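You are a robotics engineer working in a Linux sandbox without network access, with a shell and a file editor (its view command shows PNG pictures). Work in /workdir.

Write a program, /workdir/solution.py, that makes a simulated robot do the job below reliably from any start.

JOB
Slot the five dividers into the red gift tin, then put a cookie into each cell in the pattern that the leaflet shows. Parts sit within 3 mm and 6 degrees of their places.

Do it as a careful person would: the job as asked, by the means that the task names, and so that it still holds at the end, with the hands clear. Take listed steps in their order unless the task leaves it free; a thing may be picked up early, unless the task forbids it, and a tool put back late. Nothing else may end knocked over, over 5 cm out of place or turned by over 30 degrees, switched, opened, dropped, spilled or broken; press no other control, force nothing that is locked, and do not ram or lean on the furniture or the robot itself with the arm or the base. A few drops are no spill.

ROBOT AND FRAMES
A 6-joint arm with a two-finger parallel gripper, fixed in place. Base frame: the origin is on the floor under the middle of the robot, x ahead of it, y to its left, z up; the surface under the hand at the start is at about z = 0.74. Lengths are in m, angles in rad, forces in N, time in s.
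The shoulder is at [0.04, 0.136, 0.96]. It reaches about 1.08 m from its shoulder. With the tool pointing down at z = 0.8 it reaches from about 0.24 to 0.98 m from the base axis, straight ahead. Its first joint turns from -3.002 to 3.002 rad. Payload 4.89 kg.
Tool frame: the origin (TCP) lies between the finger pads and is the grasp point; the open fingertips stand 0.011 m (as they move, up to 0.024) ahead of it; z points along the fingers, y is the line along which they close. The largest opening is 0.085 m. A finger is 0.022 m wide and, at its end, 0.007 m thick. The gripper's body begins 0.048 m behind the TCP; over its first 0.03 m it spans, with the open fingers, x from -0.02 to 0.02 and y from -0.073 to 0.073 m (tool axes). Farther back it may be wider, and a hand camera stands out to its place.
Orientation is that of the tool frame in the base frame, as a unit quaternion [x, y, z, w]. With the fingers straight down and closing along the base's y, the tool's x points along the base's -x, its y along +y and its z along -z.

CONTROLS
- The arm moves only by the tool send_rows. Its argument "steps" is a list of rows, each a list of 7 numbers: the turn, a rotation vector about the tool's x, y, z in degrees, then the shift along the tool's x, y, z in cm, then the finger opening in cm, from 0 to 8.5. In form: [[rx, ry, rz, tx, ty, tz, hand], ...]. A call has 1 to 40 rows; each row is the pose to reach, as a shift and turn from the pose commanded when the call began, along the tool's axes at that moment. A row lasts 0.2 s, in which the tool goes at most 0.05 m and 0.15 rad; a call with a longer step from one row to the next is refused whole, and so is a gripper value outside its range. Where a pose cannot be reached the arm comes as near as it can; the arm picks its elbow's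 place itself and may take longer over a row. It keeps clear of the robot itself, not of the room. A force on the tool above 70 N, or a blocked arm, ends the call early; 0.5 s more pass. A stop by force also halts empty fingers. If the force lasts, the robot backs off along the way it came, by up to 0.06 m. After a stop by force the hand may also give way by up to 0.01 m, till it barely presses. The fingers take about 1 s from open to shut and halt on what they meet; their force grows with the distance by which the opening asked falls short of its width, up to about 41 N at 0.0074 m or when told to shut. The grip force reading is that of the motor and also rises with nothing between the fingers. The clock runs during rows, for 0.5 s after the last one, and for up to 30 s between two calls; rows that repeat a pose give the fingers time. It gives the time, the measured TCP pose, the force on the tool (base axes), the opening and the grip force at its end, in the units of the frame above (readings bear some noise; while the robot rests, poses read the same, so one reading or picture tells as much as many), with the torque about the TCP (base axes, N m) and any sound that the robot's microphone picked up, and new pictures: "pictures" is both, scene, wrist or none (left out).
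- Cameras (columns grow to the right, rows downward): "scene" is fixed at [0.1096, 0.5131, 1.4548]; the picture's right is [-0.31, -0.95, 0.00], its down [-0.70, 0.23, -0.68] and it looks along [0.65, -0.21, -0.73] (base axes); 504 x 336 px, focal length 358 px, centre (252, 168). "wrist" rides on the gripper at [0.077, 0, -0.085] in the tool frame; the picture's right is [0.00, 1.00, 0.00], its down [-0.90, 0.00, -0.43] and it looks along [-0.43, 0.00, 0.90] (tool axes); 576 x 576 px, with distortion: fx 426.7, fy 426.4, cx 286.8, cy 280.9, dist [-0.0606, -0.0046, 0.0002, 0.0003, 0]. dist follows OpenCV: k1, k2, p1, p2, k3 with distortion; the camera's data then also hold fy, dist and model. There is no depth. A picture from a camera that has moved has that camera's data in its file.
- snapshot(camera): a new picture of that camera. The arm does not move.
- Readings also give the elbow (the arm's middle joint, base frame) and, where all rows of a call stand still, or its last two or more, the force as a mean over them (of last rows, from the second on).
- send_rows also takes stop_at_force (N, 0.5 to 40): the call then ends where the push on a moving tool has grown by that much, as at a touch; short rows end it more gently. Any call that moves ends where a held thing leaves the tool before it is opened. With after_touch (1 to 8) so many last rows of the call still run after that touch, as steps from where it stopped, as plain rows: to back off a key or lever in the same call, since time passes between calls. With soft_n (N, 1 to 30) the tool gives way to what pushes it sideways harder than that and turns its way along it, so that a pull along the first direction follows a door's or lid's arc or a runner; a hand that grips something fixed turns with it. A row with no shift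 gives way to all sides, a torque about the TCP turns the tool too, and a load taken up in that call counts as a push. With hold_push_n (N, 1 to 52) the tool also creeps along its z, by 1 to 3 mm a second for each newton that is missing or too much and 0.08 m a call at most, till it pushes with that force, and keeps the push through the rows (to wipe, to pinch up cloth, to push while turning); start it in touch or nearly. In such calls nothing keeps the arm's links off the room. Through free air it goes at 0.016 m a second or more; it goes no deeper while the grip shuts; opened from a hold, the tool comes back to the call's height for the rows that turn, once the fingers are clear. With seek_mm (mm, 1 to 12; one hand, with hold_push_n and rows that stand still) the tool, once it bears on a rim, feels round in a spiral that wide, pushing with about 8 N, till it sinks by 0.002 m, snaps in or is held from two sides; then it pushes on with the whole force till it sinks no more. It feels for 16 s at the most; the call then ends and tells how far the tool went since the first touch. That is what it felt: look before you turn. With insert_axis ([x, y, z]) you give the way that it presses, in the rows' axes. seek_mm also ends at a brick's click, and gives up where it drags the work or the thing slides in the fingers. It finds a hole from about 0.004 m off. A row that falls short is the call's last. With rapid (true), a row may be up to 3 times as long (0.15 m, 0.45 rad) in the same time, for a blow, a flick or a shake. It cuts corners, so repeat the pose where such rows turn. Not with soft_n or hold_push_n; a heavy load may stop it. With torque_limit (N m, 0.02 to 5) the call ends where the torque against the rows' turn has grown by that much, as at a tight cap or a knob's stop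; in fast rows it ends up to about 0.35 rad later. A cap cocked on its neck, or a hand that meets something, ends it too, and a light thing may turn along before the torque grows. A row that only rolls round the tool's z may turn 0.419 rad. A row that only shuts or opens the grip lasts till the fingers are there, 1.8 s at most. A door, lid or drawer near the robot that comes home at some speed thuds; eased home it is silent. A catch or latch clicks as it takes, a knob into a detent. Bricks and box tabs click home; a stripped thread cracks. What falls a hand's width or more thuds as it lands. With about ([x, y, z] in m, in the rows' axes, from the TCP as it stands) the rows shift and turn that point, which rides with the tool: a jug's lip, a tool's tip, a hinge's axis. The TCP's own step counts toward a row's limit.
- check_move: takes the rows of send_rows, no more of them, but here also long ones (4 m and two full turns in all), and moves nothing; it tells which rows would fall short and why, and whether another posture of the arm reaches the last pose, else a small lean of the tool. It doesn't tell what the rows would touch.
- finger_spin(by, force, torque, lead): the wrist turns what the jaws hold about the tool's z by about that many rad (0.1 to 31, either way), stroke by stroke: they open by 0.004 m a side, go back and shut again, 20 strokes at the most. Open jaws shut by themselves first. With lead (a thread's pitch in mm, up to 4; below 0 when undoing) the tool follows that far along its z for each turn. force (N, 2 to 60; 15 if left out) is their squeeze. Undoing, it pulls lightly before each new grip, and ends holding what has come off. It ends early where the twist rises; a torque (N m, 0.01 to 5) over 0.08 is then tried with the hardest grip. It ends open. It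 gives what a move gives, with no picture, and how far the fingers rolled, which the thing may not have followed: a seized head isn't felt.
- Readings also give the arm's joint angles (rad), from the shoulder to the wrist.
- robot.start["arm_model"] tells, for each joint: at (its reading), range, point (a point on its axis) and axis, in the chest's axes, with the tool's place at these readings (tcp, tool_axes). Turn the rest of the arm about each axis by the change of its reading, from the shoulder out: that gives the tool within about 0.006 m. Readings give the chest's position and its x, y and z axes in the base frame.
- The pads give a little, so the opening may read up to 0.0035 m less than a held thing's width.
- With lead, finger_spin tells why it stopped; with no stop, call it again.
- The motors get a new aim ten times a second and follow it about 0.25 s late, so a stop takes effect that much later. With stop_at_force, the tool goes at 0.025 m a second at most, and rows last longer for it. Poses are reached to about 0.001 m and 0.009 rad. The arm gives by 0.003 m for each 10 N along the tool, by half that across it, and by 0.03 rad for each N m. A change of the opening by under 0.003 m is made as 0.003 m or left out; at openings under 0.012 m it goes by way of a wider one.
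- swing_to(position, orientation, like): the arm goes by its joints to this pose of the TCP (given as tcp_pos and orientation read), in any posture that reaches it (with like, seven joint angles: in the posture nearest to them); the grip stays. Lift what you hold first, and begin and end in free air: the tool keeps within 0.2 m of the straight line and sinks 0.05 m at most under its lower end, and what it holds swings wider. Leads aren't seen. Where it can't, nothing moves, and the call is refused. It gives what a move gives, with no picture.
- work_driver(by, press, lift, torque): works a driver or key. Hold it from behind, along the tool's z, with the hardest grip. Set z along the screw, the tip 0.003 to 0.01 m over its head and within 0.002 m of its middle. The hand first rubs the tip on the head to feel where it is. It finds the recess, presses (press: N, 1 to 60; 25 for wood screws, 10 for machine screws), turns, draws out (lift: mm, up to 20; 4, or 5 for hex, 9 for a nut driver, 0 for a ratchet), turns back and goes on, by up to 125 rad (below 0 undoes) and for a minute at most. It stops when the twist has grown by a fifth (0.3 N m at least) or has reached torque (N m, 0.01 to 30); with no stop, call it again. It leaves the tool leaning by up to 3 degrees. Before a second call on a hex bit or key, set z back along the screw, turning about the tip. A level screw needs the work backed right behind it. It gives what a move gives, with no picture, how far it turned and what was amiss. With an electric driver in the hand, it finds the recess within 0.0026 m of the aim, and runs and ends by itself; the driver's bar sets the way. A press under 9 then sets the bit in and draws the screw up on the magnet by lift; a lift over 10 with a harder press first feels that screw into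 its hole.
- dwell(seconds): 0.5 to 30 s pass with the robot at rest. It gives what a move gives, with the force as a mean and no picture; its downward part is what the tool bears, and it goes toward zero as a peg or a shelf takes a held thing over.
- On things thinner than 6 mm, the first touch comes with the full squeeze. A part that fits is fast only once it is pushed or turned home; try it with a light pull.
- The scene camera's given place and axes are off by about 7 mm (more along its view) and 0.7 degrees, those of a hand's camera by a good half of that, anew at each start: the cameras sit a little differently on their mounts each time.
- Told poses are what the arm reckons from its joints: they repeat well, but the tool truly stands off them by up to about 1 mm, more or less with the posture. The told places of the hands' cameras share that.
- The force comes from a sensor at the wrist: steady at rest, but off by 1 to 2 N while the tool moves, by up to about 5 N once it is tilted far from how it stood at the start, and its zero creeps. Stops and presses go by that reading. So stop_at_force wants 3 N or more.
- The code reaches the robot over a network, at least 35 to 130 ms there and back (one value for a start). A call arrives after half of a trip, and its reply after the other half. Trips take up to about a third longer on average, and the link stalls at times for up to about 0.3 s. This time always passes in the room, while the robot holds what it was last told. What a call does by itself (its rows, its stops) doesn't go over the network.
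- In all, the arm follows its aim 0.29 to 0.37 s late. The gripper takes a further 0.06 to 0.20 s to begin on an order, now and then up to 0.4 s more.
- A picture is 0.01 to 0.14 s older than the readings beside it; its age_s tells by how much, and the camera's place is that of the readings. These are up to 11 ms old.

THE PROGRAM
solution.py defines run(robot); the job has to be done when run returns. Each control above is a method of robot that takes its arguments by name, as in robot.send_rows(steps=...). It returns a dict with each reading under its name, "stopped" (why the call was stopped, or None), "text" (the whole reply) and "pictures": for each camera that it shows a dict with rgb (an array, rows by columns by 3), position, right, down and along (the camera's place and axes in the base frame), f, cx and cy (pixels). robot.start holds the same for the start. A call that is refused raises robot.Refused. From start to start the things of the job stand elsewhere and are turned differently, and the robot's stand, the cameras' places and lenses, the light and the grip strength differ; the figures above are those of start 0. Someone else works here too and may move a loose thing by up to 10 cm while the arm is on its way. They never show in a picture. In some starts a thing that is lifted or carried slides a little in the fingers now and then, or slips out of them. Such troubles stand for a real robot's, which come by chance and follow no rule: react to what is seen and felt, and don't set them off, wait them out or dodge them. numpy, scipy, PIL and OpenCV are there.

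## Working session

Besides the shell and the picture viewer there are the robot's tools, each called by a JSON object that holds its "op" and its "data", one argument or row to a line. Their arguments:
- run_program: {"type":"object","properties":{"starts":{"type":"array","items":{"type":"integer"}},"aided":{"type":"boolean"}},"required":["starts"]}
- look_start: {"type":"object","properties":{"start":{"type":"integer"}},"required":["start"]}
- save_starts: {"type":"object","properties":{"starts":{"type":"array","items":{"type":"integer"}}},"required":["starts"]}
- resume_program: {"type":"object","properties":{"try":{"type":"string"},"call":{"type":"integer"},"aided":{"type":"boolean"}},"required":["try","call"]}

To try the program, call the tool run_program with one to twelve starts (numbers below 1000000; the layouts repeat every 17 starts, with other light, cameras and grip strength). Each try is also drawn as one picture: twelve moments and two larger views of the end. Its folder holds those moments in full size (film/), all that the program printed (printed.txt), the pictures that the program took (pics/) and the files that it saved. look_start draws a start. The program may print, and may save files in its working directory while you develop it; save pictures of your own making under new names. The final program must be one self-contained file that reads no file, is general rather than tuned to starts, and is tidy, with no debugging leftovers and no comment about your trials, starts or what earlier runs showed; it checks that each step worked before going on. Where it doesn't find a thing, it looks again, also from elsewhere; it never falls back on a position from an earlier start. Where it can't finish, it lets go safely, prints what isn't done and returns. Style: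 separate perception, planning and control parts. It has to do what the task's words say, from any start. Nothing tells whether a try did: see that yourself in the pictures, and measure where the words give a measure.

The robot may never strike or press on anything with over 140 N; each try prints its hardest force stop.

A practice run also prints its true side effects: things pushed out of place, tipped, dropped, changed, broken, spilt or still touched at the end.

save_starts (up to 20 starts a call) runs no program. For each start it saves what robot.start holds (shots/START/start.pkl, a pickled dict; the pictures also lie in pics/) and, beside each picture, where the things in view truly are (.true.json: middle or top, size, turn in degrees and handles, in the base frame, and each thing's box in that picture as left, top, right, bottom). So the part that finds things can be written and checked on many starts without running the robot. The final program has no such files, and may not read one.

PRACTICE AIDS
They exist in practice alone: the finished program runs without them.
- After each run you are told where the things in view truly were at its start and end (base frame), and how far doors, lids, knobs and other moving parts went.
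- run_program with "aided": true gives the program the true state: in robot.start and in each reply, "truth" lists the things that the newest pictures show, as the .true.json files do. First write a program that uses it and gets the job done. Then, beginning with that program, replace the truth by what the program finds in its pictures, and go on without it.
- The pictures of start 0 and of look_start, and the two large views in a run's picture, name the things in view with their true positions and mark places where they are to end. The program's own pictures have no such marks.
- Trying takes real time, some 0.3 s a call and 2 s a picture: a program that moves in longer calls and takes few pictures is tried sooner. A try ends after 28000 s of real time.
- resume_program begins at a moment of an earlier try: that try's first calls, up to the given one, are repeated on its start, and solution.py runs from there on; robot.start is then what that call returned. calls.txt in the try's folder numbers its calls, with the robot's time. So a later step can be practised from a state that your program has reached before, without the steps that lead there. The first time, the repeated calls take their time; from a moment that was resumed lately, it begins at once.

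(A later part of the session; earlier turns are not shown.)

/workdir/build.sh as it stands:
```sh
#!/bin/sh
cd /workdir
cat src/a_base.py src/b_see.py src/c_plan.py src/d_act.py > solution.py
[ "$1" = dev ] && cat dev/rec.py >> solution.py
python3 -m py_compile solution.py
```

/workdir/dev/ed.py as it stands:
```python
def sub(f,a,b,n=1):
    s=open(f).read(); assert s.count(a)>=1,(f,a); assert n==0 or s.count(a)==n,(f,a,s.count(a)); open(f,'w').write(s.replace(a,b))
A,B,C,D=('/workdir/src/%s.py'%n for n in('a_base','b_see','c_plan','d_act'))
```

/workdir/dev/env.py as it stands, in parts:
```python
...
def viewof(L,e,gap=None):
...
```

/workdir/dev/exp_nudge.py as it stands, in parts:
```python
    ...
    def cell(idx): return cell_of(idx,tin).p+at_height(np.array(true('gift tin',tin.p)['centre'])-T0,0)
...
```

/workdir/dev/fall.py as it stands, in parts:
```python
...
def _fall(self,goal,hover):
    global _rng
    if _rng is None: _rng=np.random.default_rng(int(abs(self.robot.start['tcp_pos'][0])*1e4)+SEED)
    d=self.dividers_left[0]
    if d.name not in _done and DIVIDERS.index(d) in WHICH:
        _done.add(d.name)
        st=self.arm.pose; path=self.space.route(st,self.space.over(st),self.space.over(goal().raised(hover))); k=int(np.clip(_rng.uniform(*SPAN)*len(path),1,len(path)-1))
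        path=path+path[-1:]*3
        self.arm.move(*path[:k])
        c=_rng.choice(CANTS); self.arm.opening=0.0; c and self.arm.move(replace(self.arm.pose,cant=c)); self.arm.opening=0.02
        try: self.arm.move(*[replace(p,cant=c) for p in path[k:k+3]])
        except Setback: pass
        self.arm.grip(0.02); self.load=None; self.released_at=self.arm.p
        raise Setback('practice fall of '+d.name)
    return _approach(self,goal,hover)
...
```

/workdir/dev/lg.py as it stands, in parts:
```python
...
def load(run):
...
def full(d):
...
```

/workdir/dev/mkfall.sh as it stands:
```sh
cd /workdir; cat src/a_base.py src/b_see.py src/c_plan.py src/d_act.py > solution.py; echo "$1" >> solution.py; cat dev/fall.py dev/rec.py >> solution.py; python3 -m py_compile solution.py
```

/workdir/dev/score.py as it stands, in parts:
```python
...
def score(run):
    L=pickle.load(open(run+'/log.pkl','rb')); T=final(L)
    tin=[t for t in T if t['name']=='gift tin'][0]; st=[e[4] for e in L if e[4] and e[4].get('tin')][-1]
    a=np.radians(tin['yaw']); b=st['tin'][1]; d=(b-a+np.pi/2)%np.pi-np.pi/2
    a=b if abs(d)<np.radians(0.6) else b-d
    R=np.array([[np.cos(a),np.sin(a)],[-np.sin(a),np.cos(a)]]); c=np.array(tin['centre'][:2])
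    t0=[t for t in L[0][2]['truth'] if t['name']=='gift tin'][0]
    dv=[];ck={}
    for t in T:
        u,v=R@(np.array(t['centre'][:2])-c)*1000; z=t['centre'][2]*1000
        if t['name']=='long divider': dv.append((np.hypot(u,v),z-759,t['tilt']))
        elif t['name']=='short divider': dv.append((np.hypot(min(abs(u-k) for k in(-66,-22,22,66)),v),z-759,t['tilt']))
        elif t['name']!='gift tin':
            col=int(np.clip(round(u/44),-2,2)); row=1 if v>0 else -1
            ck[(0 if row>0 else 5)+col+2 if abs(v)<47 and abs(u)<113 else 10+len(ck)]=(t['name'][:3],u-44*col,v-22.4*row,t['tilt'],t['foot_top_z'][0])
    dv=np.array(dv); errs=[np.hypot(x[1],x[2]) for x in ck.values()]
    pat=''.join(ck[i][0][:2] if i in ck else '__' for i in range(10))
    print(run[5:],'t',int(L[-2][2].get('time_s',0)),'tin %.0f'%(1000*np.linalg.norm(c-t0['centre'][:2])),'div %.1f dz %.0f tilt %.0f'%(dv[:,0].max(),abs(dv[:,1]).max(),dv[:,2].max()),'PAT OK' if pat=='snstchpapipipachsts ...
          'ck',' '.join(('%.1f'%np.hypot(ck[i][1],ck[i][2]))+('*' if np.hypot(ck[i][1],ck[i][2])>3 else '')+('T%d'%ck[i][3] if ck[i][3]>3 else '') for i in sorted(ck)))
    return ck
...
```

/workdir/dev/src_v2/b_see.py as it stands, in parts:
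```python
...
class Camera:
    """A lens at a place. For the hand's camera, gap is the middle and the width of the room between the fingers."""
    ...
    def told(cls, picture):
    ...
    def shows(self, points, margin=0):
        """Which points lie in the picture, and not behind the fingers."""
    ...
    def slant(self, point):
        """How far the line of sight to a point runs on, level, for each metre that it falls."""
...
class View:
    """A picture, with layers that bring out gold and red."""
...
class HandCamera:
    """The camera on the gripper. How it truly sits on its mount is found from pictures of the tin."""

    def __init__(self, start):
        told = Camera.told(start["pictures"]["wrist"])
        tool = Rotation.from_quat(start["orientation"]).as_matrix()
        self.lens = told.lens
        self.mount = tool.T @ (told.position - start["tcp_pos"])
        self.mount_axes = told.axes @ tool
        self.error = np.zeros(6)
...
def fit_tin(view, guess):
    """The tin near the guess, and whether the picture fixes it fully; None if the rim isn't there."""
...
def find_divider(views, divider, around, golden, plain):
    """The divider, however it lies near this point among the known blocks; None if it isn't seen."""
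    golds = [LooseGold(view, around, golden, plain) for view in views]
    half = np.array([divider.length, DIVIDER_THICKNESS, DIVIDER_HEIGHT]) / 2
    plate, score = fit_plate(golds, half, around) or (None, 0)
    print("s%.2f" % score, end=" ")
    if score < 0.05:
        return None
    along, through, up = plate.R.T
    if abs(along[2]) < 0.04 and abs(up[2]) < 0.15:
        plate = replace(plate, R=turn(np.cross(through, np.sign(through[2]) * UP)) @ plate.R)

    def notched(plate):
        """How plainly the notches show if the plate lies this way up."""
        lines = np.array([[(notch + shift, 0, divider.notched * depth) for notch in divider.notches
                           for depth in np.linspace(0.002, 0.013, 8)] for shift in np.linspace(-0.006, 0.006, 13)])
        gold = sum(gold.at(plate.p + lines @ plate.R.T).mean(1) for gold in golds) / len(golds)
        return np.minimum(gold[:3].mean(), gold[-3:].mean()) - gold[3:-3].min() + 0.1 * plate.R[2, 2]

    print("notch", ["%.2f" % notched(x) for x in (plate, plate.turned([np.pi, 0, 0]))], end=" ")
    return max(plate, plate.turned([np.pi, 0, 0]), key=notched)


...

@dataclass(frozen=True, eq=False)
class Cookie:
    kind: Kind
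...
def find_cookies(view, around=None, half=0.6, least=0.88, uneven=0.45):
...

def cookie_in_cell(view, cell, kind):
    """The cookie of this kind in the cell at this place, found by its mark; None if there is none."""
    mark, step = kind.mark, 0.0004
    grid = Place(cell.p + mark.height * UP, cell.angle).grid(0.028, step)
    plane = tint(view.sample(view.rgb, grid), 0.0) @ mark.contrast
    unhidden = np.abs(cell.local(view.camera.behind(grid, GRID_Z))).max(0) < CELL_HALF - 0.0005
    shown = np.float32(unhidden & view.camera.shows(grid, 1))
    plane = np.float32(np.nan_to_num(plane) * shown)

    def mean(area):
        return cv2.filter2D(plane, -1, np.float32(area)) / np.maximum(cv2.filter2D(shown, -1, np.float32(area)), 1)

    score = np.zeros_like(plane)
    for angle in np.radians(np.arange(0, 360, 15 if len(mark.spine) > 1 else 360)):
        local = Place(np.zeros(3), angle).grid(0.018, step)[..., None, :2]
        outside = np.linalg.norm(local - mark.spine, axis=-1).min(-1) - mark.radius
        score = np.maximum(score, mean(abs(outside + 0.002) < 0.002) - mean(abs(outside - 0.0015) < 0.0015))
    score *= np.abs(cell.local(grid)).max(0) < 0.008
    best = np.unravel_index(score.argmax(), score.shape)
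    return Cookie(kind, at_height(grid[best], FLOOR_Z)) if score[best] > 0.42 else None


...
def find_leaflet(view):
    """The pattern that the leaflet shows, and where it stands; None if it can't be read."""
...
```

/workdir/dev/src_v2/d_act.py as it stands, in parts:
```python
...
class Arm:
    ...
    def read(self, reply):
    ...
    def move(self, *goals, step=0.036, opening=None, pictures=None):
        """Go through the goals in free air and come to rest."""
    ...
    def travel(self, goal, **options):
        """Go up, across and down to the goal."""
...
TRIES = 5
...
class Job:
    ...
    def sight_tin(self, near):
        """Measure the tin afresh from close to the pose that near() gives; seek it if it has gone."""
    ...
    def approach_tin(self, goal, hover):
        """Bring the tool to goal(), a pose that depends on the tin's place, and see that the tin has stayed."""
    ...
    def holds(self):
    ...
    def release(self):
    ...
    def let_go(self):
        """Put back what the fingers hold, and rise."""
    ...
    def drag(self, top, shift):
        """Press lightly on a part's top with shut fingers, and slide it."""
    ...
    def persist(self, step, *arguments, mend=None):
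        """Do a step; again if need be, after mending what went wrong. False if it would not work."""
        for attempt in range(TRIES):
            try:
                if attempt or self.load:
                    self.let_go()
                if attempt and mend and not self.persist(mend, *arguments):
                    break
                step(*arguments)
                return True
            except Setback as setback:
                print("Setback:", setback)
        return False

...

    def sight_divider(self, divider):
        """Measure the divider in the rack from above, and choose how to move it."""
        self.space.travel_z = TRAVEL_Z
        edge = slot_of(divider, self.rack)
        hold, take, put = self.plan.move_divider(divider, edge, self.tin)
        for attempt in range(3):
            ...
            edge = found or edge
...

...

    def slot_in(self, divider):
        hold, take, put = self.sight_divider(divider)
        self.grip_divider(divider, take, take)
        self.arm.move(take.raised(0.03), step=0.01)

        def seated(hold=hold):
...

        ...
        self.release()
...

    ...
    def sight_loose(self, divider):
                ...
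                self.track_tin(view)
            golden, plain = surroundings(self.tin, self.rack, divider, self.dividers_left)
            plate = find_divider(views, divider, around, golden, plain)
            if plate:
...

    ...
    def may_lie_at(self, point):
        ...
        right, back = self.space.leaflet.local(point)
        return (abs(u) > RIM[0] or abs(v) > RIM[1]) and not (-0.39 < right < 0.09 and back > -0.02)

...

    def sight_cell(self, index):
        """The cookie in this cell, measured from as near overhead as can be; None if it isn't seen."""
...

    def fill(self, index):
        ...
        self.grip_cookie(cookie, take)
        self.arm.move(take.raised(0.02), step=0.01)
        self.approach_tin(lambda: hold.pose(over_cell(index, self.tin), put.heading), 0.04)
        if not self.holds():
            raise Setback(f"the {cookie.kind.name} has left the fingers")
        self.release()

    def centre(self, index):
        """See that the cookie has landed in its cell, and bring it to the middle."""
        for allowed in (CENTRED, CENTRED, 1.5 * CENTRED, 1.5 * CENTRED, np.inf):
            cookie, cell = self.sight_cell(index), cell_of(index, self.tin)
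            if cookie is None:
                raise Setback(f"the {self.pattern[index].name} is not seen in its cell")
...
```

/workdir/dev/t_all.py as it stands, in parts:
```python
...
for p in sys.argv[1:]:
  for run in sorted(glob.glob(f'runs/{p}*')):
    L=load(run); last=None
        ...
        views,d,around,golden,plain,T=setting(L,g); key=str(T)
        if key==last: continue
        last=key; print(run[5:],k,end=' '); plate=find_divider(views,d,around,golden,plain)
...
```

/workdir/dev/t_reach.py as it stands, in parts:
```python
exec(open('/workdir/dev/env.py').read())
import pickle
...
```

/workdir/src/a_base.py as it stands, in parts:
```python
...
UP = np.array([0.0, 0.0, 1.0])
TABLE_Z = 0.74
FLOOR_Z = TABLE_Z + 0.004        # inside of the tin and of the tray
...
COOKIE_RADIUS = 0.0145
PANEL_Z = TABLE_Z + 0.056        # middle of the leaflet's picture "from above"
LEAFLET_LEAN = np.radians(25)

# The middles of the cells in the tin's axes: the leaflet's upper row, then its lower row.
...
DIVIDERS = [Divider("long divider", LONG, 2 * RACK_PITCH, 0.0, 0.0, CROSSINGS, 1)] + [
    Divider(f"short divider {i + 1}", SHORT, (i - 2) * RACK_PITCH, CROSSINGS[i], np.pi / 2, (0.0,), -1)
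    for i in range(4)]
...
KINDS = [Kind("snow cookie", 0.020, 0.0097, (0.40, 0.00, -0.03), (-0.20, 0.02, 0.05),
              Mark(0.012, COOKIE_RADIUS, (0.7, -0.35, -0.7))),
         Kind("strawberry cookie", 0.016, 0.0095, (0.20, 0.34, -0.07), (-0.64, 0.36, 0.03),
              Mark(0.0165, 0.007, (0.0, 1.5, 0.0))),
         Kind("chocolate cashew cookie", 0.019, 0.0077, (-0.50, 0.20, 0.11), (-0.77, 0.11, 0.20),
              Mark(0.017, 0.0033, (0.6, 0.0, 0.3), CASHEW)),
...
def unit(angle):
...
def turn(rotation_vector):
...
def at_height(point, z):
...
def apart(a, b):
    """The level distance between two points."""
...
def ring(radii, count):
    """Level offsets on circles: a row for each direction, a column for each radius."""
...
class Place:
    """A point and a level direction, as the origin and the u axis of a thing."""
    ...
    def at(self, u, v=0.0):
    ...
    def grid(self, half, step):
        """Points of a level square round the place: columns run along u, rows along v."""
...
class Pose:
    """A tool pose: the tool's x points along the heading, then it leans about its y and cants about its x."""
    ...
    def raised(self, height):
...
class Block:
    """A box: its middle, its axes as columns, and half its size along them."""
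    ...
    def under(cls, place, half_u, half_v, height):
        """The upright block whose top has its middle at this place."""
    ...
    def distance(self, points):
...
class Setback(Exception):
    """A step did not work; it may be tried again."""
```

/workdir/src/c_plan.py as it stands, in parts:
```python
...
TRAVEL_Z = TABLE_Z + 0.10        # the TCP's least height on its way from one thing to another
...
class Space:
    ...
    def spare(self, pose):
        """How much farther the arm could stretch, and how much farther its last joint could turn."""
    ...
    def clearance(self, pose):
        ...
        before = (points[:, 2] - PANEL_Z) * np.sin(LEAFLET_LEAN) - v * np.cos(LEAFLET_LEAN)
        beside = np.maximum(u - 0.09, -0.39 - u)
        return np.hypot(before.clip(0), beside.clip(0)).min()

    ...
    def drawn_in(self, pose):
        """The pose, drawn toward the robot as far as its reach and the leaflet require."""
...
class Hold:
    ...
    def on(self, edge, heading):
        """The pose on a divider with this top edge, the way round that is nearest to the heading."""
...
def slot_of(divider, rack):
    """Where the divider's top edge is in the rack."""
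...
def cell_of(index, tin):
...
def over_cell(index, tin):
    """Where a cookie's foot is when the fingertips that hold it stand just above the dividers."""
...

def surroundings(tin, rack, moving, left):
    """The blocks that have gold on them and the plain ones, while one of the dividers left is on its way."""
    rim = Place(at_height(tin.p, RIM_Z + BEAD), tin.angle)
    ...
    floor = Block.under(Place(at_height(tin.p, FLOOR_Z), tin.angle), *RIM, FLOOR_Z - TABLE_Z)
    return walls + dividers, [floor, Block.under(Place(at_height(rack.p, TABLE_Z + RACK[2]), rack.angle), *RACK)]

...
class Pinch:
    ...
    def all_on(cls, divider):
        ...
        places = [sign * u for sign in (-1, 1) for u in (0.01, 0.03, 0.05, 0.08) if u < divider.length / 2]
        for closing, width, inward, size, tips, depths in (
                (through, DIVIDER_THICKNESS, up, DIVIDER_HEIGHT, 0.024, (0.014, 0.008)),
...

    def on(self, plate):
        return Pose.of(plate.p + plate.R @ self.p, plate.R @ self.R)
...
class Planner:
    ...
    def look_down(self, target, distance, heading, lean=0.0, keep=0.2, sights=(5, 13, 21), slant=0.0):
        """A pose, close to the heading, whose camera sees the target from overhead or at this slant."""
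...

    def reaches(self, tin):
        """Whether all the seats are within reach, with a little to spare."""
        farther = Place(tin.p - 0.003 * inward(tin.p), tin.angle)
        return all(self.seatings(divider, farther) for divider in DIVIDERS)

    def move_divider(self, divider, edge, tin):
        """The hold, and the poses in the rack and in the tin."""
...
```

```bash
cd /workdir && python3 - <<'E'
exec(open('dev/ed.py').read())
s=open(C).read(); a=s.index('        for closing, width, inward'); b=s.index('    def on(self, plate)')
s=s[:a]+s[a:b].replace('inward','deeper')+s[b:]; open(C,'w').write(s)
sub(C,'''    def reaches(self, tin):
        """Whether all the seats are within reach, with a little to spare."""''','''    def reaches(self, dividers, tin):
        """Whether the seats of these dividers are within reach, with a little to spare."""''')
sub(C,"for divider in DIVIDERS)\n\n    def move_divider","for divider in dividers)\n\n    def move_divider")
sub(D,'''        self.let_go()
        pose = self.arm.pose
        inward = -at_height(pose.p, 0) / apart(pose.p, 0)
        self.arm.travel(self.space.drawn_in(Pose(at_height(pose.p, TABLE_Z + 0.25) + 0.1 * inward, pose.heading)))
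''','''        """Leave the hand open, well above the tin."""
        self.let_go()
        if self.tin:
            self.arm.travel(self.plan.look_down(self.tin.p, 0.33, self.arm.pose.heading, sights=(26, 34)), opening=0.085)
''')
sub(D,'''    def sight_divider(self, divider):
        """Measure the divider in the rack from above, and choose how to move it."""
        self.space.travel_z = TRAVEL_Z
        edge = slot_of(divider, self.rack)
''','''    def draw_tin_near(self):
        """Slide the tin toward the robot if it stands too far off."""
        for _ in range(TRIES):
            if self.plan.reaches(self.dividers_left, self.tin):
                return
            middle = min((cell_of(index, self.tin) for index in (2, 7)), key=lambda cell: apart(cell.p, 0))
            self.drag(middle, 0.015 * inward(middle.p))
            self.sight_tin(lambda: self.arm.pose)

    def sight_divider(self, divider):
        """Measure the divider in the rack from above, and choose how to move it."""
        edge = slot_of(divider, self.rack)
''')
sub(D,'''    def slot_in(self, divider):
        hold, take, put = self.sight_divider(divider)
''','''    def slot_in(self, divider):
        self.space.travel_z, self.left_at = TRAVEL_Z, slot_of(divider, self.rack).p
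        self.draw_tin_near()
        hold, take, put = self.sight_divider(divider)
''')
sub(D,"released_at","left_at",0)
sub('dev/fall.py',"released_at","left_at",0)
E
cat > dev/t_empty.py <<'E'
exec(open('/workdir/dev/env.py').read())
src=open('/workdir/src/b_see.py').read(); a=src.index('def cookie_in_cell'); b=src.index('@dataclass(frozen=True, eq=False)\nclass Leaflet')
exec(src[a:b].replace('def cookie_in_cell','def cic').replace('return Cookie(kind, at_height(grid[best], FLOOR_Z)) if score[best] > 0.42 else None','return score[best]'))
pat=[0,1,2,3,4,4,3,2,1,0]; E={};F={};W={}
for p in sys.argv[1:]:
  for run in sorted(glob.glob(f'runs/{p}*')):
    L=load(run)
    for e in L:
        if 'sight_cell' in e[3] and 'wrist' in (e[2].get('pictures') or {}):
            v=viewof(L,e); tin,fixed=fit_tin(v,Place(*e[4]['tin']))
            if not fixed: continue
            cur=e[4]['cells'][0]
            for i in range(10):
                c=cell_of(i,tin)
                if not v.camera.shows(c.p+ring([0.025],8)).all() or np.linalg.norm(v.camera.slant(c.p))>0.5: continue
                k=KINDS[pat[i]]
                if i>cur: E.setdefault(k.name,[]).append(cic(v,c,k))
                elif i==cur: F.setdefault(k.name,[]).append(cic(v,c,k))
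for k in F: print(k,'full',np.percentile(F[k],[0,10,50]).round(2),len(F[k]),'empty',np.percentile(E.get(k,[0]),[50,90,100]).round(2),len(E.get(k,[])))
E
python3 dev/t_empty.py 029 028 024
```

```text
snow cookie full [0.59 0.63 0.74] 23 empty [0.21 0.28 0.82] 52
strawberry cookie full [0.8  0.86 0.89] 29 empty [0.03 0.76 0.86] 84
chocolate cashew cookie full [0.59 0.59 0.63] 26 empty [0.1  0.14 0.63] 100
pandan cookie full [0.76 0.77 0.83] 27 empty [0.02 0.05 0.83] 92
pineapple tart full [0.81 0.83 0.86] 54 empty [0.18 0.24 0.26] 30
```

```bash
cd /workdir && python3 dev/t_empty.py 029 028
```

```text
snow cookie full [0.62 0.65 0.74] 18 empty [0.21 0.28 0.31] 31
strawberry cookie full [0.8  0.86 0.89] 19 empty [0.03 0.05 0.07] 48
chocolate cashew cookie full [0.59 0.59 0.63] 20 empty [0.09 0.14 0.14] 55
pandan cookie full [0.76 0.77 0.83] 22 empty [0.02 0.05 0.09] 50
pineapple tart full [0.83 0.85 0.87] 26 empty [0.18 0.24 0.26] 21
```

```bash
cd /workdir && python3 - <<'E'
exec(open('dev/ed.py').read())
sub(D,'''        self.arm.move(take.raised(0.02), step=0.01)
        self.approach_tin(lambda: hold.pose(over_cell(index, self.tin), put.heading), 0.04)
        if not self.holds():
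            raise Setback(f"the {cookie.kind.name} has left the fingers")
        self.release()
''','''        try:
            self.arm.move(take.raised(0.02), step=0.01)
            self.approach_tin(lambda: hold.pose(over_cell(index, self.tin), put.heading), 0.04)
        except Setback:
            if self.holds():
                raise
        lost = not self.holds()
        self.release()
        if lost and self.sight_cell(index) is None:
            raise Setback(f"the {cookie.kind.name} has left the fingers")
''')
sub(C,'''def surroundings(tin, rack, moving, left):''','''def sheet_of(leaflet):
    """The leaflet's sheet with a little room round it, from the place of its picture."""
    axes = turn(leaflet.angle * UP) @ turn([-LEAFLET_LEAN, 0, 0])
    return Block(leaflet.at(np.mean(LEAFLET_SPAN)) + 0.09 * axes[:, 2], axes, np.array([np.ptp(LEAFLET_SPAN) / 2, 0.015, 0.15]))


def surroundings(tin, rack, moving, left):''')
sub(A,'''LEAFLET_LEAN = np.radians(25)
''','''LEAFLET_SPAN = (-0.39, 0.09)     # the leaflet's left and right edge, from there
LEAFLET_LEAN = np.radians(25)
''')
sub(C,"beside = np.maximum(u - 0.09, -0.39 - u)","beside = np.maximum(LEAFLET_SPAN[0] - u, u - LEAFLET_SPAN[1])")
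sub(D,"not (-0.39 < right < 0.09 and back > -0.02)","not (LEAFLET_SPAN[0] < right < LEAFLET_SPAN[1] and back > -0.02)")
sub(D,"plate = find_divider(views, divider, around, golden, plain)","plate = find_divider(views, divider, around, golden + [sheet_of(self.space.leaflet)], plain)")
sub(B,'''    print("s%.2f" % score, end=" ")
    if score < 0.05:
        return None
''','''    print("s%.2f" % score, end=" ")
    if score < 0.05:
        return None
    points = plate.points(0.005)
    if min(points[:, 2].min() - TABLE_Z, *(block.distance(points).min() for block in golden + plain)) > 0.006:
        return None
''')
sub(B,'''"""The divider, however it lies near this point among the known blocks; None if it isn't seen."""''','''"""The divider, however it rests on the table or the known blocks near this point; None if it isn't seen."""''')
E
sed -i 's/released_at/left_at/' dev/*.py; cat dev/t_loose.py | head -30
```

```text
exec(open('/workdir/dev/env.py').read())
def groups(L):
    idx=[i for i,e in enumerate(L) if 'sight_loose' in e[3] and 'wrist' in (e[2].get('pictures') or {})]
    return [idx[k:k+5] for k in range(0,len(idx)-4,5)]
def setting(L,g):
    T=track(L); e=L[g[-1]]; tin=Place(*e[4]['tin']); nd=e[4]['nd']; left=DIVIDERS[5-nd:]
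    T0=L[0][2]['truth']; lg=[t for t in T0 if t['name']=='long divider'][0]
    rack=Place(np.array(lg['centre']),np.radians(-45)).moved(-2*RACK_PITCH,0,0)
    if e[4].get('rack'): rack=Place(*e[4]['rack'])
    views=[viewof(L,L[i]) for i in g]; golden,plain=surroundings(tin,rack,left[0],left)
    around=np.mean([v.camera.on_level(np.array([0,-0.0,1.0]),RIM_Z) for v in views],0)
    if e[4].get('around') is not None: around=e[4]['around']
    return views,left[0],around,golden,plain,[t for t in T[g[-1]] if 'divider' in t['name']]
def draw(v,plate,col):
    c=plate.p+np.array(list(product((-1,1),repeat=3)))*plate.half@plate.R.T; x=v.camera.pixels(c)
    return x
if __name__=='__main__':
    L=load('runs/'+sys.argv[1]); g=groups(L)[int(sys.argv[2])]; views,d,around,golden,plain,T=setting(L,g)
    plate=find_divider(views,d,around,golden,plain); print(plate and plate.p)
    c=plate.p if plate else around; ims=[];ev=[]
    for v in views:
        ims.append(crop(v,c,64,2)); G=LooseGold(v,around,golden,plain)
        x,y=v.camera.pixels(c); uu,vv=np.meshgrid(x+(np.arange(256)-128)/2,y+(np.arange(256)-128)/2); l=v.camera.lens
        s=cv2.undistortPoints(np.float32(np.stack([uu,vv],-1)).reshape(-1,1,2),np.array([[l['f'],0,l['cx']],[0,l['fy'],l['cy']],[0,0,1]]),np.array(l['dist'])).reshape(256,256,2)
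        P=v.camera.on_level(np.dstack([s,np.ones((256,256))]),0.9); w=G.at(P); im=np.uint8(np.dstack([127+127*w]*3)).copy()
        if plate:
            k=(draw(v,plate,0)-(x,y))*2+128; cv2.polylines(im,[cv2.convexHull(np.int32(k))],True,(255,0,0),1)
        ev.append(im)
    sheet(ims+ev,5,'v/a.png')
```

```bash
cd /workdir && python3 - <<'E'
s=open('dev/t_loose.py').read()
s=s.replace("    around=np.mean(","    golden=golden+[sheet_of(leaf(L))]\n    around=np.mean(")
s=s.replace("def setting","""def leaf(L):
    for e in L:
        if 'scene' in (e[2].get('pictures') or {}):
            lf=find_leaflet(View(Camera.told(full(e[2])['pictures']['scene'])))
            if lf: return lf.place
def setting""")
open('dev/t_loose.py','w').write(s)
E
sed -i 's/if key==last: continue/if key==last and k<5: continue/' dev/t_all.py; time python3 dev/t_all.py 036 2>&1 | cut -c1-150
```

```text
036_start11 0 s0.90 notch ['0.00', '0.83'] err [-0.6 -1.3 -1.7] dz [-2.2 -1.2] tilt 90 90 yaw 40.0 40
036_start11 1 s0.90 notch ['0.91', '-0.00'] err [ 2.   0.7 -0.7] dz [-1.2 -0.2] tilt 90 90 yaw 40.0 -140
036_start11 2 s0.57 notch ['0.80', '0.01'] err [ 0.   0.7 -0. ] dz [0.4 0.6] tilt 98 97 yaw 100.0 100
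036_start11 3 s0.82 notch ['0.83', '0.00'] err [-0.6 -0.1  0.4] dz [-0.1 -0.1] tilt 90 90 yaw -135.0 -134
036_start11 4 s0.39 notch ['1.37', '-0.10'] err [0.3 0.5 1. ] dz [0.9 1.1] tilt 0 0 yaw 82.0 82
036_start11 5 s0.34 notch ['1.14', '-0.10'] err [-1.1  0.7  1.3] dz [1.1 1.6] tilt 0 0 yaw 92.0 92
036_start11 6 s0.08 notch ['-0.00', '-0.01'] err [-94.6 106.3  19.3] dz [-5.7 44.3] tilt 0 91 yaw 126.0 -119
036_start11 7 s0.09 notch ['0.02', '0.03'] err [-93.4 107.6  22.6] dz [-6.9 52.2] tilt 0 77 yaw 126.0 -143
036_start11 8 s0.00 none
036_start11 9 s0.00 none
036_start13 0 s0.62 notch ['-0.05', '0.17'] err [ 2.8 -0.6 -3. ] dz [-3.  -2.9] tilt 65 71 yaw 14.0 14
036_start13 1 s0.63 notch ['0.12', '-0.07'] err [ 0.4 -1.5 -3. ] dz [-2.9 -4.2] tilt 66 70 yaw 15.0 -165
036_start13 2 s0.63 notch ['0.18', '-0.06'] err [ 0.8 -0.7 -2.6] dz [-2.3 -4. ] tilt 66 70 yaw 15.0 15
036_start13 3 s0.64 notch ['-0.06', '0.22'] err [ 0.  -0.8 -2.7] dz [-3.3 -2.2] tilt 67 72 yaw 16.0 16
036_start13 4 s0.65 notch ['-0.06', '0.22'] err [ 0.3 -1.2 -2.1] dz [-2.9 -2.4] tilt 68 74 yaw 17.0 17
036_start13 5 s0.88 notch ['0.33', '0.00'] err [-0.6 -1.  -0.7] dz [-1.2 -0.2] tilt 90 90 yaw 45.0 -135
036_start13 6 s0.23 notch ['0.07', '0.07'] err [0.2 0.1 0.4] dz [-0.2  1.1] tilt 142 142 yaw 80.0 -100
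036_start13 7 s0.27 notch ['0.10', '0.73'] err [ 1.  -0.   1.3] dz [1.2 1.3] tilt 180 179 yaw -135.0 -134
036_start13 8 s0.82 notch ['0.60', '-0.00'] err [ 0.3 -0.6  0.7] dz [0.2 1.2] tilt 90 90 yaw 49.0 49
036_start13 9 s0.81 notch ['-0.00', '0.40'] err [-0.3  0.1  1. ] dz [0.5 0.5] tilt 90 90 yaw -135.0 45
036_start13 10 s0.25 notch ['0.27', '-0.10'] err [ 0.2 -0.4  2.8] dz [1.8 3.7] tilt 0 1 yaw -135.0 45
036_start13 11 s0.24 notch ['-0.11', '0.58'] err [0.8 0.6 1.5] dz [1.6 1.5] tilt 12 13 yaw 83.0 -98
036_start13 12 s0.50 notch ['-0.09', '0.39'] err [-0.6  0.3 -0.4] dz [ 0.5 -2.4] tilt 89 89 yaw 86.0 -93
036_start13 13 s0.87 notch ['0.00', '0.71'] err [0.  0.3 1.5] dz [1. 2.] tilt 90 90 yaw 45.0 -135
036_start13 14 s0.21 notch ['-0.16', '0.50'] err [ 0.5 -0.2  1.1] dz [1.2 1.1] tilt 12 13 yaw 82.0 82
036_start16 0 s0.18 notch ['0.88', '-0.09'] err [ 0.9 -0.1  1.7] dz [3.3 1.1] tilt 6 5 yaw -39.0 -39
036_start16 1 s0.32 notch ['1.02', '-0.10'] err [ 0.1 -0.2  0.4] dz [0.2 0.6] tilt 0 2 yaw 45.0 46
036_start16 2 s0.12 notch ['0.21', '-0.18'] err [-0.4  0.9  1.3] dz [0.9 1.7] tilt 12 13 yaw 47.0 47
036_start16 3 s0.35 notch ['1.03', '-0.09'] err [1.3 0.7 0.6] dz [1.1 0.1] tilt 20 20 yaw 46.0 -134
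036_start16 4 s0.19 notch ['-0.08', '0.64'] err [0.9 0.6 1.1] dz [1.3 0.8] tilt 33 34 yaw 44.0 44
real	2m13.669s
user	2m14.555s
sys	0m5.494s
```

```bash
cd /workdir && python3 - <<'E'
exec(open('dev/ed.py').read())
sub(C,"def surroundings(tin, rack, moving, left):","def surroundings(tin, rack, cookies, moving, left):")
sub(C,'''    return walls + dividers, [floor,''','''    cookies = [Block.under(Place(cookie.p + cookie.kind.height * UP, 0.0), COOKIE_RADIUS, COOKIE_RADIUS, cookie.kind.height)
               for cookie in cookies]
    return walls + dividers + cookies, [floor,''')
sub(C,'"""The blocks that have gold on them and the plain ones,','"""The blocks that may look golden and the plain ones,')
sub(D,'''            golden, plain = surroundings(self.tin, self.rack, divider, self.dividers_left)
''','''            cookies = [cookie for view in views[::2] for cookie in find_cookies(view, around, 0.2)]
            golden, plain = surroundings(self.tin, self.rack, cookies, divider, self.dividers_left)
''')
s=open('dev/t_loose.py').read()
s=s.replace("; golden,plain=surroundings(tin,rack,left[0],left)\n    golden=golden+[sheet_of(leaf(L))]","")
s=s.replace("    return views,left[0]","    cookies=[c for v in views[::2] for c in find_cookies(v,around,0.2)]; print(len(cookies),end=' ')\n    golden,plain=surroundings(tin,rack,cookies,left[0],left); golden=golden+[sheet_of(leaf(L))]\n    return views,left[0]")
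open('dev/t_loose.py','w').write(s)
E
python3 dev/t_all.py 036_start11 2>&1 | cut -c1-150; ./build.sh dev
```

```text
2 036_start11 0 s0.90 notch ['0.00', '0.83'] err [-0.6 -1.3 -1.7] dz [-2.2 -1.2] tilt 90 90 yaw 40.0 40
2 036_start11 1 s0.90 notch ['0.91', '-0.00'] err [ 2.   0.7 -0.7] dz [-1.2 -0.2] tilt 90 90 yaw 40.0 -140
8 036_start11 2 s0.57 notch ['0.76', '0.01'] err [ 0.4  0.7 -0.5] dz [ 0.4 -0.4] tilt 98 97 yaw 100.0 -81
0 036_start11 3 s0.82 notch ['0.83', '0.00'] err [-0.6 -0.1  0.4] dz [-0.1 -0.1] tilt 90 90 yaw -135.0 -134
1 036_start11 4 s0.39 notch ['1.37', '-0.10'] err [0.3 0.5 1. ] dz [0.9 1.1] tilt 0 0 yaw 82.0 82
6 036_start11 5 s0.34 notch ['-0.10', '1.14'] err [-1.1  0.7  1.4] dz [1.3 1.5] tilt 0 0 yaw 92.0 -88
10 036_start11 6 s0.00 none
10 036_start11 7 s0.01 none
3 036_start11 8 s0.00 none
3 036_start11 9 s0.00 none
```

{"op": "run_program", "data": {
  "starts": [45,42,50,21],
  "aided": true
}}

```text
start 45: the program ran to its end; ended at 404 s after 198 calls; force stops 0; side effects: none; picture: runs/038_start45/film.png
truly, at the start (base frame, m): gift tin middle [0.683, 0.58, 0.752], turned 36.0 degrees; long divider middle [0.899, 0.286, 0.761], turned 45.0 degrees; short divider middle [0.803, 0.383, 0.761], turned 45.0 degrees; short divider middle [0.827, 0.359, 0.761], turned 45.0 degrees; short divider middle [0.851, 0.334, 0.761], turned 45.0 degrees; short divider middle [0.875, 0.31, 0.761], turned 45.0 degrees; pineapple tart middle [0.541, 0.728, 0.755], turned -122.0 degrees; pineapple tart middle [0.576, 0.68, 0.755], turned -153.0 degrees; pandan cookie middle [0.629, 0.789, 0.752], turned 44.0 degrees; pandan cookie middle [0.666, 0.74, 0.752], turned -1.0 degrees; chocolate cashew cookie middle [0.454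, 0.667, 0.754], turned 97.0 degrees; chocolate cashew cookie middle [0.49, 0.618, 0.754], turned -169.0 degrees; strawberry cookie middle [0.586, 0.758, 0.752], turned 69.0 degrees; strawberry cookie middle [0.622, 0.71, 0.752], turned -136.0 degrees; snow cookie middle [0.499, 0.699, 0.754], turned 114.0 degrees; snow cookie middle [0.531, 0.646, 0.754], turned -18.0 degrees
truly, at the end (base frame, m): gift tin middle [0.671, 0.57, 0.752], turned 36.0 degrees; long divider middle [0.671, 0.57, 0.759], turned 36.0 degrees; short divider middle [0.618, 0.531, 0.759], turned 126.0 degrees; short divider middle [0.654, 0.557, 0.759], turned 126.0 degrees; short divider middle [0.689, 0.584, 0.759], turned 126.0 degrees; short divider middle [0.725, 0.609, 0.759], turned 126.0 degrees; pineapple tart middle [0.729, 0.64, 0.755], turned -131.0 degrees; pineapple tart middle [0.614, 0.501, 0.755], turned -163.0 degrees; pandan cookie middle [0.693, 0.614, 0.752], turned 36.0 degrees; pandan cookie middle [0.65, 0.527, 0.752], turned -10.0 degrees; chocolate cashew cookie middle [0.658, 0.589, 0.754], turned 91.0 degrees; chocolate cashew cookie middle [0.685, 0.553, 0.754], turned -174.0 degrees; strawberry cookie middle [0.72, 0.578, 0.752], turned 63.0 degrees; strawberry cookie middle [0.623, 0.563, 0.752], turned -142.0 degrees; snow cookie middle [0.756, 0.605, 0.754], turned 104.0 degrees; snow cookie middle [0.588, 0.536, 0.754], turned -23.0 degrees
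truly, parts that move: yellow mailer left inner wall turns from 90 (shut) to 0 (open) degrees: 0 at the start, 0 to 0 on the way, 0 at the end; yellow mailer left wall top turns from 90 (shut) to 0 (open) degrees: 0 at the start, 0 to 0 on the way, 0 at the end; yellow mailer left outer wall turns from 90 (shut) to 0 (open) degrees: -0 at the start, -0 to -0 on the way, -0 at the end; yellow mailer left front ear turns from 90 (shut) to 0 (open) degrees: -0 at the start, -0 to -0 on the way, -0 at the end; yellow mailer left back ear turns from 90 (shut) to 0 (open) degrees: 0 at the start, 0 to 0 on the way, 0 at the end
sn -0.0 -0.4; st -0.8 0.4; ch -1.2 0.0; pa -1.2 -0.4; pi -2.0 0.4; pi 0.0 0.0; pi 2.4 0.4; pi 0.4 0.0; pa -0.4 -0.0; ch -0.8 0.0; st -0.8 0.0; sn 1.6 -0.8; sn 0.0 -0.4; The dividers and the cookies are in place.

start 42: the program ran to its end; ended at 425 s after 199 calls; force stops 0; side effects: none; picture: runs/038_start42/film.png
truly, at the start (base frame, m): gift tin middle [0.868, 0.425, 0.752], turned -44.0 degrees; long divider middle [0.899, 0.216, 0.761], turned 45.0 degrees; short divider middle [0.803, 0.312, 0.761], turned 45.0 degrees; short divider middle [0.827, 0.288, 0.761], turned 45.0 degrees; short divider middle [0.851, 0.264, 0.761], turned 45.0 degrees; short divider middle [0.875, 0.24, 0.761], turned 45.0 degrees; pineapple tart middle [0.522, 0.546, 0.755], turned -92.0 degrees; pineapple tart middle [0.577, 0.522, 0.755], turned -123.0 degrees; pandan cookie middle [0.567, 0.643, 0.752], turned 74.0 degrees; pandan cookie middle [0.624, 0.619, 0.752], turned 29.0 degrees; chocolate cashew cookie middle [0.478, 0.449, 0.754], turned 127.0 degrees; chocolate cashew cookie middle [0.533, 0.424, 0.754], turned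 -139.0 degrees; strawberry cookie middle [0.545, 0.594, 0.752], turned 99.0 degrees; strawberry cookie middle [0.601, 0.571, 0.752], turned -106.0 degrees; snow cookie middle [0.501, 0.499, 0.754], turned 144.0 degrees; snow cookie middle [0.555, 0.47, 0.754], turned 13.0 degrees
truly, at the end (base frame, m): gift tin middle [0.867, 0.425, 0.752], turned -44.0 degrees; long divider middle [0.867, 0.426, 0.759], turned -44.0 degrees; short divider middle [0.915, 0.38, 0.759], turned 47.0 degrees; short divider middle [0.884, 0.41, 0.759], turned 46.0 degrees; short divider middle [0.851, 0.44, 0.759], turned 46.0 degrees; short divider middle [0.82, 0.47, 0.759], turned 46.0 degrees; pineapple tart middle [0.788, 0.469, 0.755], turned -92.0 degrees; pineapple tart middle [0.945, 0.381, 0.755], turned -123.0 degrees; pandan cookie middle [0.82, 0.44, 0.752], turned 78.0 degrees; pandan cookie middle [0.914, 0.41, 0.752], turned 30.0 degrees; chocolate cashew cookie middle [0.851, 0.41, 0.754], turned 142.0 degrees; chocolate cashew cookie middle [0.882, 0.441, 0.754], turned -134.0 degrees; strawberry cookie middle [0.883, 0.38, 0.752], turned 105.0 degrees; strawberry cookie middle [0.852, 0.473, 0.752], turned -102.0 degrees; snow cookie middle [0.819, 0.503, 0.754], turned 144.0 degrees; snow cookie middle [0.915, 0.349, 0.754], turned 18.0 degrees
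sn -0.4 0.4; st -1.2 -1.2; st 1.2 0.0; ch -1.6 -0.0; Setback: the chocolate cashew cookie is not seen in its cell
ch 1.2 0.4; pa 0.4 0.4; pi -2.0 0.8; pi -0.0 0.4; pi 2.4 1.2; pi 0.8 0.4; pa -0.4 0.8; ch -0.4 0.8; st 0.4 -1.2; sn 0.8 -0.4; The dividers and the cookies are in place.

start 50: the program ran to its end; ended at 391 s after 181 calls; force stops 0; side effects: none; picture: runs/038_start50/film.png
truly, at the start (base frame, m): gift tin middle [0.878, 0.43, 0.752], turned 137.0 degrees; long divider middle [1.005, 0.11, 0.761], turned 45.0 degrees; short divider middle [0.909, 0.206, 0.761], turned 45.0 degrees; short divider middle [0.933, 0.182, 0.761], turned 45.0 degrees; short divider middle [0.957, 0.158, 0.761], turned 45.0 degrees; short divider middle [0.981, 0.134, 0.761], turned 45.0 degrees; pineapple tart middle [0.606, 0.49, 0.755], turned -111.0 degrees; pineapple tart middle [0.649, 0.449, 0.755], turned -142.0 degrees; pandan cookie middle [0.68, 0.567, 0.752], turned 55.0 degrees; pandan cookie middle [0.726, 0.525, 0.752], turned 10.0 degrees; chocolate cashew cookie middle [0.532, 0.413, 0.754], turned 108.0 degrees; chocolate cashew cookie middle [0.576, 0.372, 0.754], turned -158.0 degrees; strawberry cookie middle [0.643, 0.528, 0.752], turned 80.0 degrees; strawberry cookie middle [0.689, 0.488, 0.752], turned -125.0 degrees; snow cookie middle [0.57, 0.453, 0.754], turned 125.0 degrees; snow cookie middle [0.612, 0.408, 0.754], turned -7.0 degrees
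truly, at the end (base frame, m): gift tin middle [0.878, 0.43, 0.752], turned 137.0 degrees; long divider middle [0.879, 0.43, 0.759], turned -42.0 degrees; short divider middle [0.927, 0.386, 0.759], turned 47.0 degrees; short divider middle [0.895, 0.415, 0.759], turned 47.0 degrees; short divider middle [0.862, 0.445, 0.759], turned 48.0 degrees; short divider middle [0.83, 0.475, 0.759], turned 47.0 degrees; pineapple tart middle [0.799, 0.474, 0.755], turned -104.0 degrees; pineapple tart middle [0.959, 0.388, 0.755], turned -135.0 degrees; pandan cookie middle [0.832, 0.443, 0.752], turned 55.0 degrees; pandan cookie middle [0.926, 0.416, 0.752], turned 20.0 degrees; chocolate cashew cookie middle [0.864, 0.415, 0.754], turned 103.0 degrees; chocolate cashew cookie middle [0.894, 0.447, 0.754], turned -160.0 degrees; strawberry cookie middle [0.896, 0.385, 0.752], turned 76.0 degrees; strawberry cookie middle [0.862, 0.478, 0.752], turned -124.0 degrees; snow cookie middle [0.829, 0.507, 0.754], turned 131.0 degrees; snow cookie middle [0.93, 0.355, 0.754], turned -8.0 degrees
sn -2.8 -0.4; sn -1.2 -0.4; st -1.2 -0.4; ch -1.2 -0.8; pa -1.2 -0.0; pi 0.0 0.0; pi -3.6 0.4; pi 0.0 -0.4; pa -0.8 0.4; ch -1.2 -0.4; st 0.0 -1.2; sn 0.8 -0.8; The dividers and the cookies are in place.

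start 21: the program ran to its end; ended at 410 s after 198 calls; force stops 0; side effects: none; picture: runs/038_start21/film.png
truly, at the start (base frame, m): gift tin middle [0.625, 0.413, 0.752], turned 13.0 degrees; long divider middle [0.828, 0.216, 0.761], turned 45.0 degrees; short divider middle [0.732, 0.312, 0.761], turned 45.0 degrees; short divider middle [0.756, 0.288, 0.761], turned 45.0 degrees; short divider middle [0.78, 0.264, 0.761], turned 45.0 degrees; short divider middle [0.804, 0.24, 0.761], turned 45.0 degrees; pineapple tart middle [0.45, 0.622, 0.755], turned -112.0 degrees; pineapple tart middle [0.493, 0.581, 0.755], turned -143.0 degrees; pandan cookie middle [0.526, 0.698, 0.752], turned 54.0 degrees; pandan cookie middle [0.571, 0.656, 0.752], turned 9.0 degrees; chocolate cashew cookie middle [0.375, 0.547, 0.754], turned 107.0 degrees; chocolate cashew cookie middle [0.419, 0.505, 0.754], turned -159.0 degrees; strawberry cookie middle [0.489, 0.66, 0.752], turned 79.0 degrees; strawberry cookie middle [0.533, 0.619, 0.752], turned -126.0 degrees; snow cookie middle [0.414, 0.586, 0.754], turned 124.0 degrees; snow cookie middle [0.455, 0.54, 0.754], turned -8.0 degrees
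truly, at the end (base frame, m): gift tin middle [0.625, 0.414, 0.752], turned 13.0 degrees; long divider middle [0.625, 0.414, 0.759], turned 13.0 degrees; short divider middle [0.561, 0.399, 0.759], turned 103.0 degrees; short divider middle [0.604, 0.408, 0.759], turned 103.0 degrees; short divider middle [0.647, 0.418, 0.759], turned 102.0 degrees; short divider middle [0.69, 0.428, 0.759], turned 103.0 degrees; pineapple tart middle [0.706, 0.455, 0.755], turned -111.0 degrees; pineapple tart middle [0.545, 0.373, 0.755], turned -142.0 degrees; pandan cookie middle [0.664, 0.445, 0.752], turned 50.0 degrees; pandan cookie middle [0.587, 0.382, 0.752], turned 9.0 degrees; chocolate cashew cookie middle [0.631, 0.393, 0.754], turned 105.0 degrees; chocolate cashew cookie middle [0.62, 0.436, 0.754], turned -164.0 degrees; strawberry cookie middle [0.673, 0.402, 0.752], turned 70.0 degrees; strawberry cookie middle [0.578, 0.425, 0.752], turned -131.0 degrees; snow cookie middle [0.716, 0.412, 0.754], turned 123.0 degrees; snow cookie middle [0.534, 0.417, 0.754], turned 8.0 degrees
sn -0.4 1.2; st -1.2 -0.4; Setback: the chocolate cashew cookie has left the fingers
ch -0.4 -1.6; ch -0.4 -0.0; pa 0.4 -0.4; pi -0.4 2.4; pi -0.0 0.4; pi 0.4 1.6; pi 0.4 0.0; pa -0.8 -0.4; ch 0.4 0.4; st -0.4 0.0; sn 0.8 0.0; The dividers and the cookies are in place.
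```

```bash
cd /workdir && python3 dev/score.py 038; python3 dev/events.py 038 | cut -c1-170; python3 - <<'E'
exec(open('/workdir/dev/env.py').read())
L=load('runs/038_start21')
for i,e in enumerate(L):
    if e[2].get('stopped') and 'left' in e[2]['stopped']:
        print(i,e[3],e[2]['stopped'][:50],e[2]['tcp_pos'],e[2]['time_s'],L[i-1][2]['time_s'],L[i-2][2]['time_s'])
        for j in (i-1,i,i+1,i+2,i+3,i+4,i+5):
            print(j,L[j][3][-40:],[(t['centre'],t['tilt']) for t in L[j][2]['truth'] if 'choc' in t['name']])
E
```

```text
038_start21 t 409 tin 1 div 1.3 dz 0 tilt 0 PAT OK ck 0.4 1.5 0.2 1.0 0.1 1.0 0.5 1.4 0.3 0.7
038_start42 t 424 tin 1 div 1.1 dz 0 tilt 0 PAT OK ck 1.0 1.6 1.3 0.8 0.6 1.3 0.8 0.5 1.9 1.0 245.5* 209.4* 233.6*
038_start21 91 SLIDE chocolate cashew cookie fill/move [ 0.  -0.6 19.7] tilt 0
038_start45 14 MOVED gift tin lot_in/draw_tin_near/drag/feel 14 mm tcp before [ 14. -17.  16.] after [  2. -27.  16.]
038_start45 98 MOVED snow cookie /sight_cookie/look/travel/move 186 mm tcp before [91. 68. 79.] after [-85. 181.  77.]
038_start45 135 MOVED snow cookie l/grip_cookie/look/travel/move 186 mm tcp before [39. 95. 82.] after [-12. 144.  43.]
91 fill/move stopped in row 4: the held thing left the tool; th [0.3749, 0.5475, 0.7891] 189.8 188.2 186.6
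90 fill/grip_cookie/take/grip [([0.375, 0.547, 0.754], 1), ([0.419, 0.505, 0.754], 0)]
91 fill/move [([0.375, 0.546, 0.754], 0), ([0.419, 0.505, 0.754], 0)]
92 fill/release/grip [([0.375, 0.546, 0.754], 0), ([0.419, 0.505, 0.754], 0)]
93 fill/sight_cell/look/travel/move [([0.375, 0.546, 0.754], 0), ([0.419, 0.505, 0.754], 0)]
94 fill/sight_cell/look/travel/move [([0.375, 0.546, 0.754], 0), ([0.419, 0.505, 0.754], 0)]
95 fill/sight_cell/look/travel/move [([0.375, 0.546, 0.754], 0), ([0.419, 0.505, 0.754], 0)]
96 let_go/rise/move [([0.375, 0.546, 0.754], 0), ([0.419, 0.505, 0.754], 0)]Traceback (most recent call last):
  File "/workdir/dev/score.py", line 43, in <module>
    for run in sorted(glob.glob(f'runs/{p}*'),key=lambda r:int(r.split('start')[1])): score(run)
                                                                                      ~~~~~^^^^^
  File "/workdir/dev/score.py", line 35, in score
    ck[(0 if row>0 else 5)+col+2 if abs(v)<47 and abs(u)<113 else 10+len(ck)]=(t['name'][:3],u-44*col,v-22.4*row,t['tilt'],t['foot_top_z'][0])
                                                                                                                 ~^^^^^^^^
KeyError: 'tilt'
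```

View /workdir/start0/pics/000_scene.png

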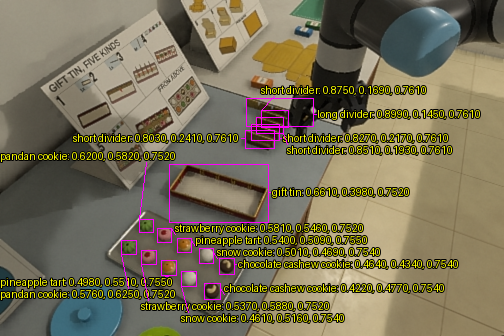

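```bash
cd /workdir && sed -i "s/elif t\['name'\]!='gift tin':/elif 'cookie' in t['name'] or 'tart' in t['name']:/" dev/score.py && python3 dev/score.py 038 | cut -c1-120; python3 - <<'E'
exec(open('/workdir/dev/env.py').read())
best=None
for run in ('runs/038_start42','runs/038_start50','runs/038_start45'):
    L=load(run)
    lf=next(filter(None,(find_leaflet(View(Camera.told(full(e[2])['pictures']['scene']))) for e in L if 'scene' in (e[2].get('pictures') or {}))))
    for e in L[1:]:
        if 'wrist' in (e[2].get('pictures') or {}) and e[4].get('err') is not None:
            hc=HandCamera(full(L[0][2])) if 'hc' not in dir() or hcrun!=run else hc; hcrun=run
            cam=Camera.told(dict(e[2]['pictures']['wrist'],rgb=np.zeros((576,576,3)))); 
            pts=lf.place.at(np.array([-0.2,0.07,0,0]))+np.outer([0,0,0.1,-0.03],UP)
            if cam.shows(pts,5).all():
                d=np.linalg.norm(cam.position-lf.place.p)/max(0.2,-(cam.position-lf.place.p)@unit(lf.place.angle+np.pi/2)/np.linalg.norm(cam.position-lf.place.p))
                if best is None or d<best[0]: best=(d,e[2]['pictures']['wrist']['file'])
print(best)
E
```

```text
038_start21 t 409 tin 1 div 1.3 dz 0 tilt 0 PAT OK ck 0.4 1.5 0.2 1.0 0.1 1.0 0.5 1.4 0.3 0.7
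038_start42 t 424 tin 1 div 1.1 dz 0 tilt 0 PAT OK ck 1.0 1.6 1.3 0.8 0.6 1.3 0.8 0.5 1.9 1.0 245.5* 209.4*
038_start45 t 403 tin 16 div 1.0 dz 0 tilt 0 PAT OK ck 1.2 1.3 1.0 0.2 0.5 1.3 1.6 1.3 0.3 1.2 150.9* 453.3*
038_start50 t 391 tin 0 div 1.2 dz 0 tilt 2 PAT OK ck 3.2* 1.8 1.9 1.6 0.7 2.1 0.7 1.0 1.8 0.6
None
```

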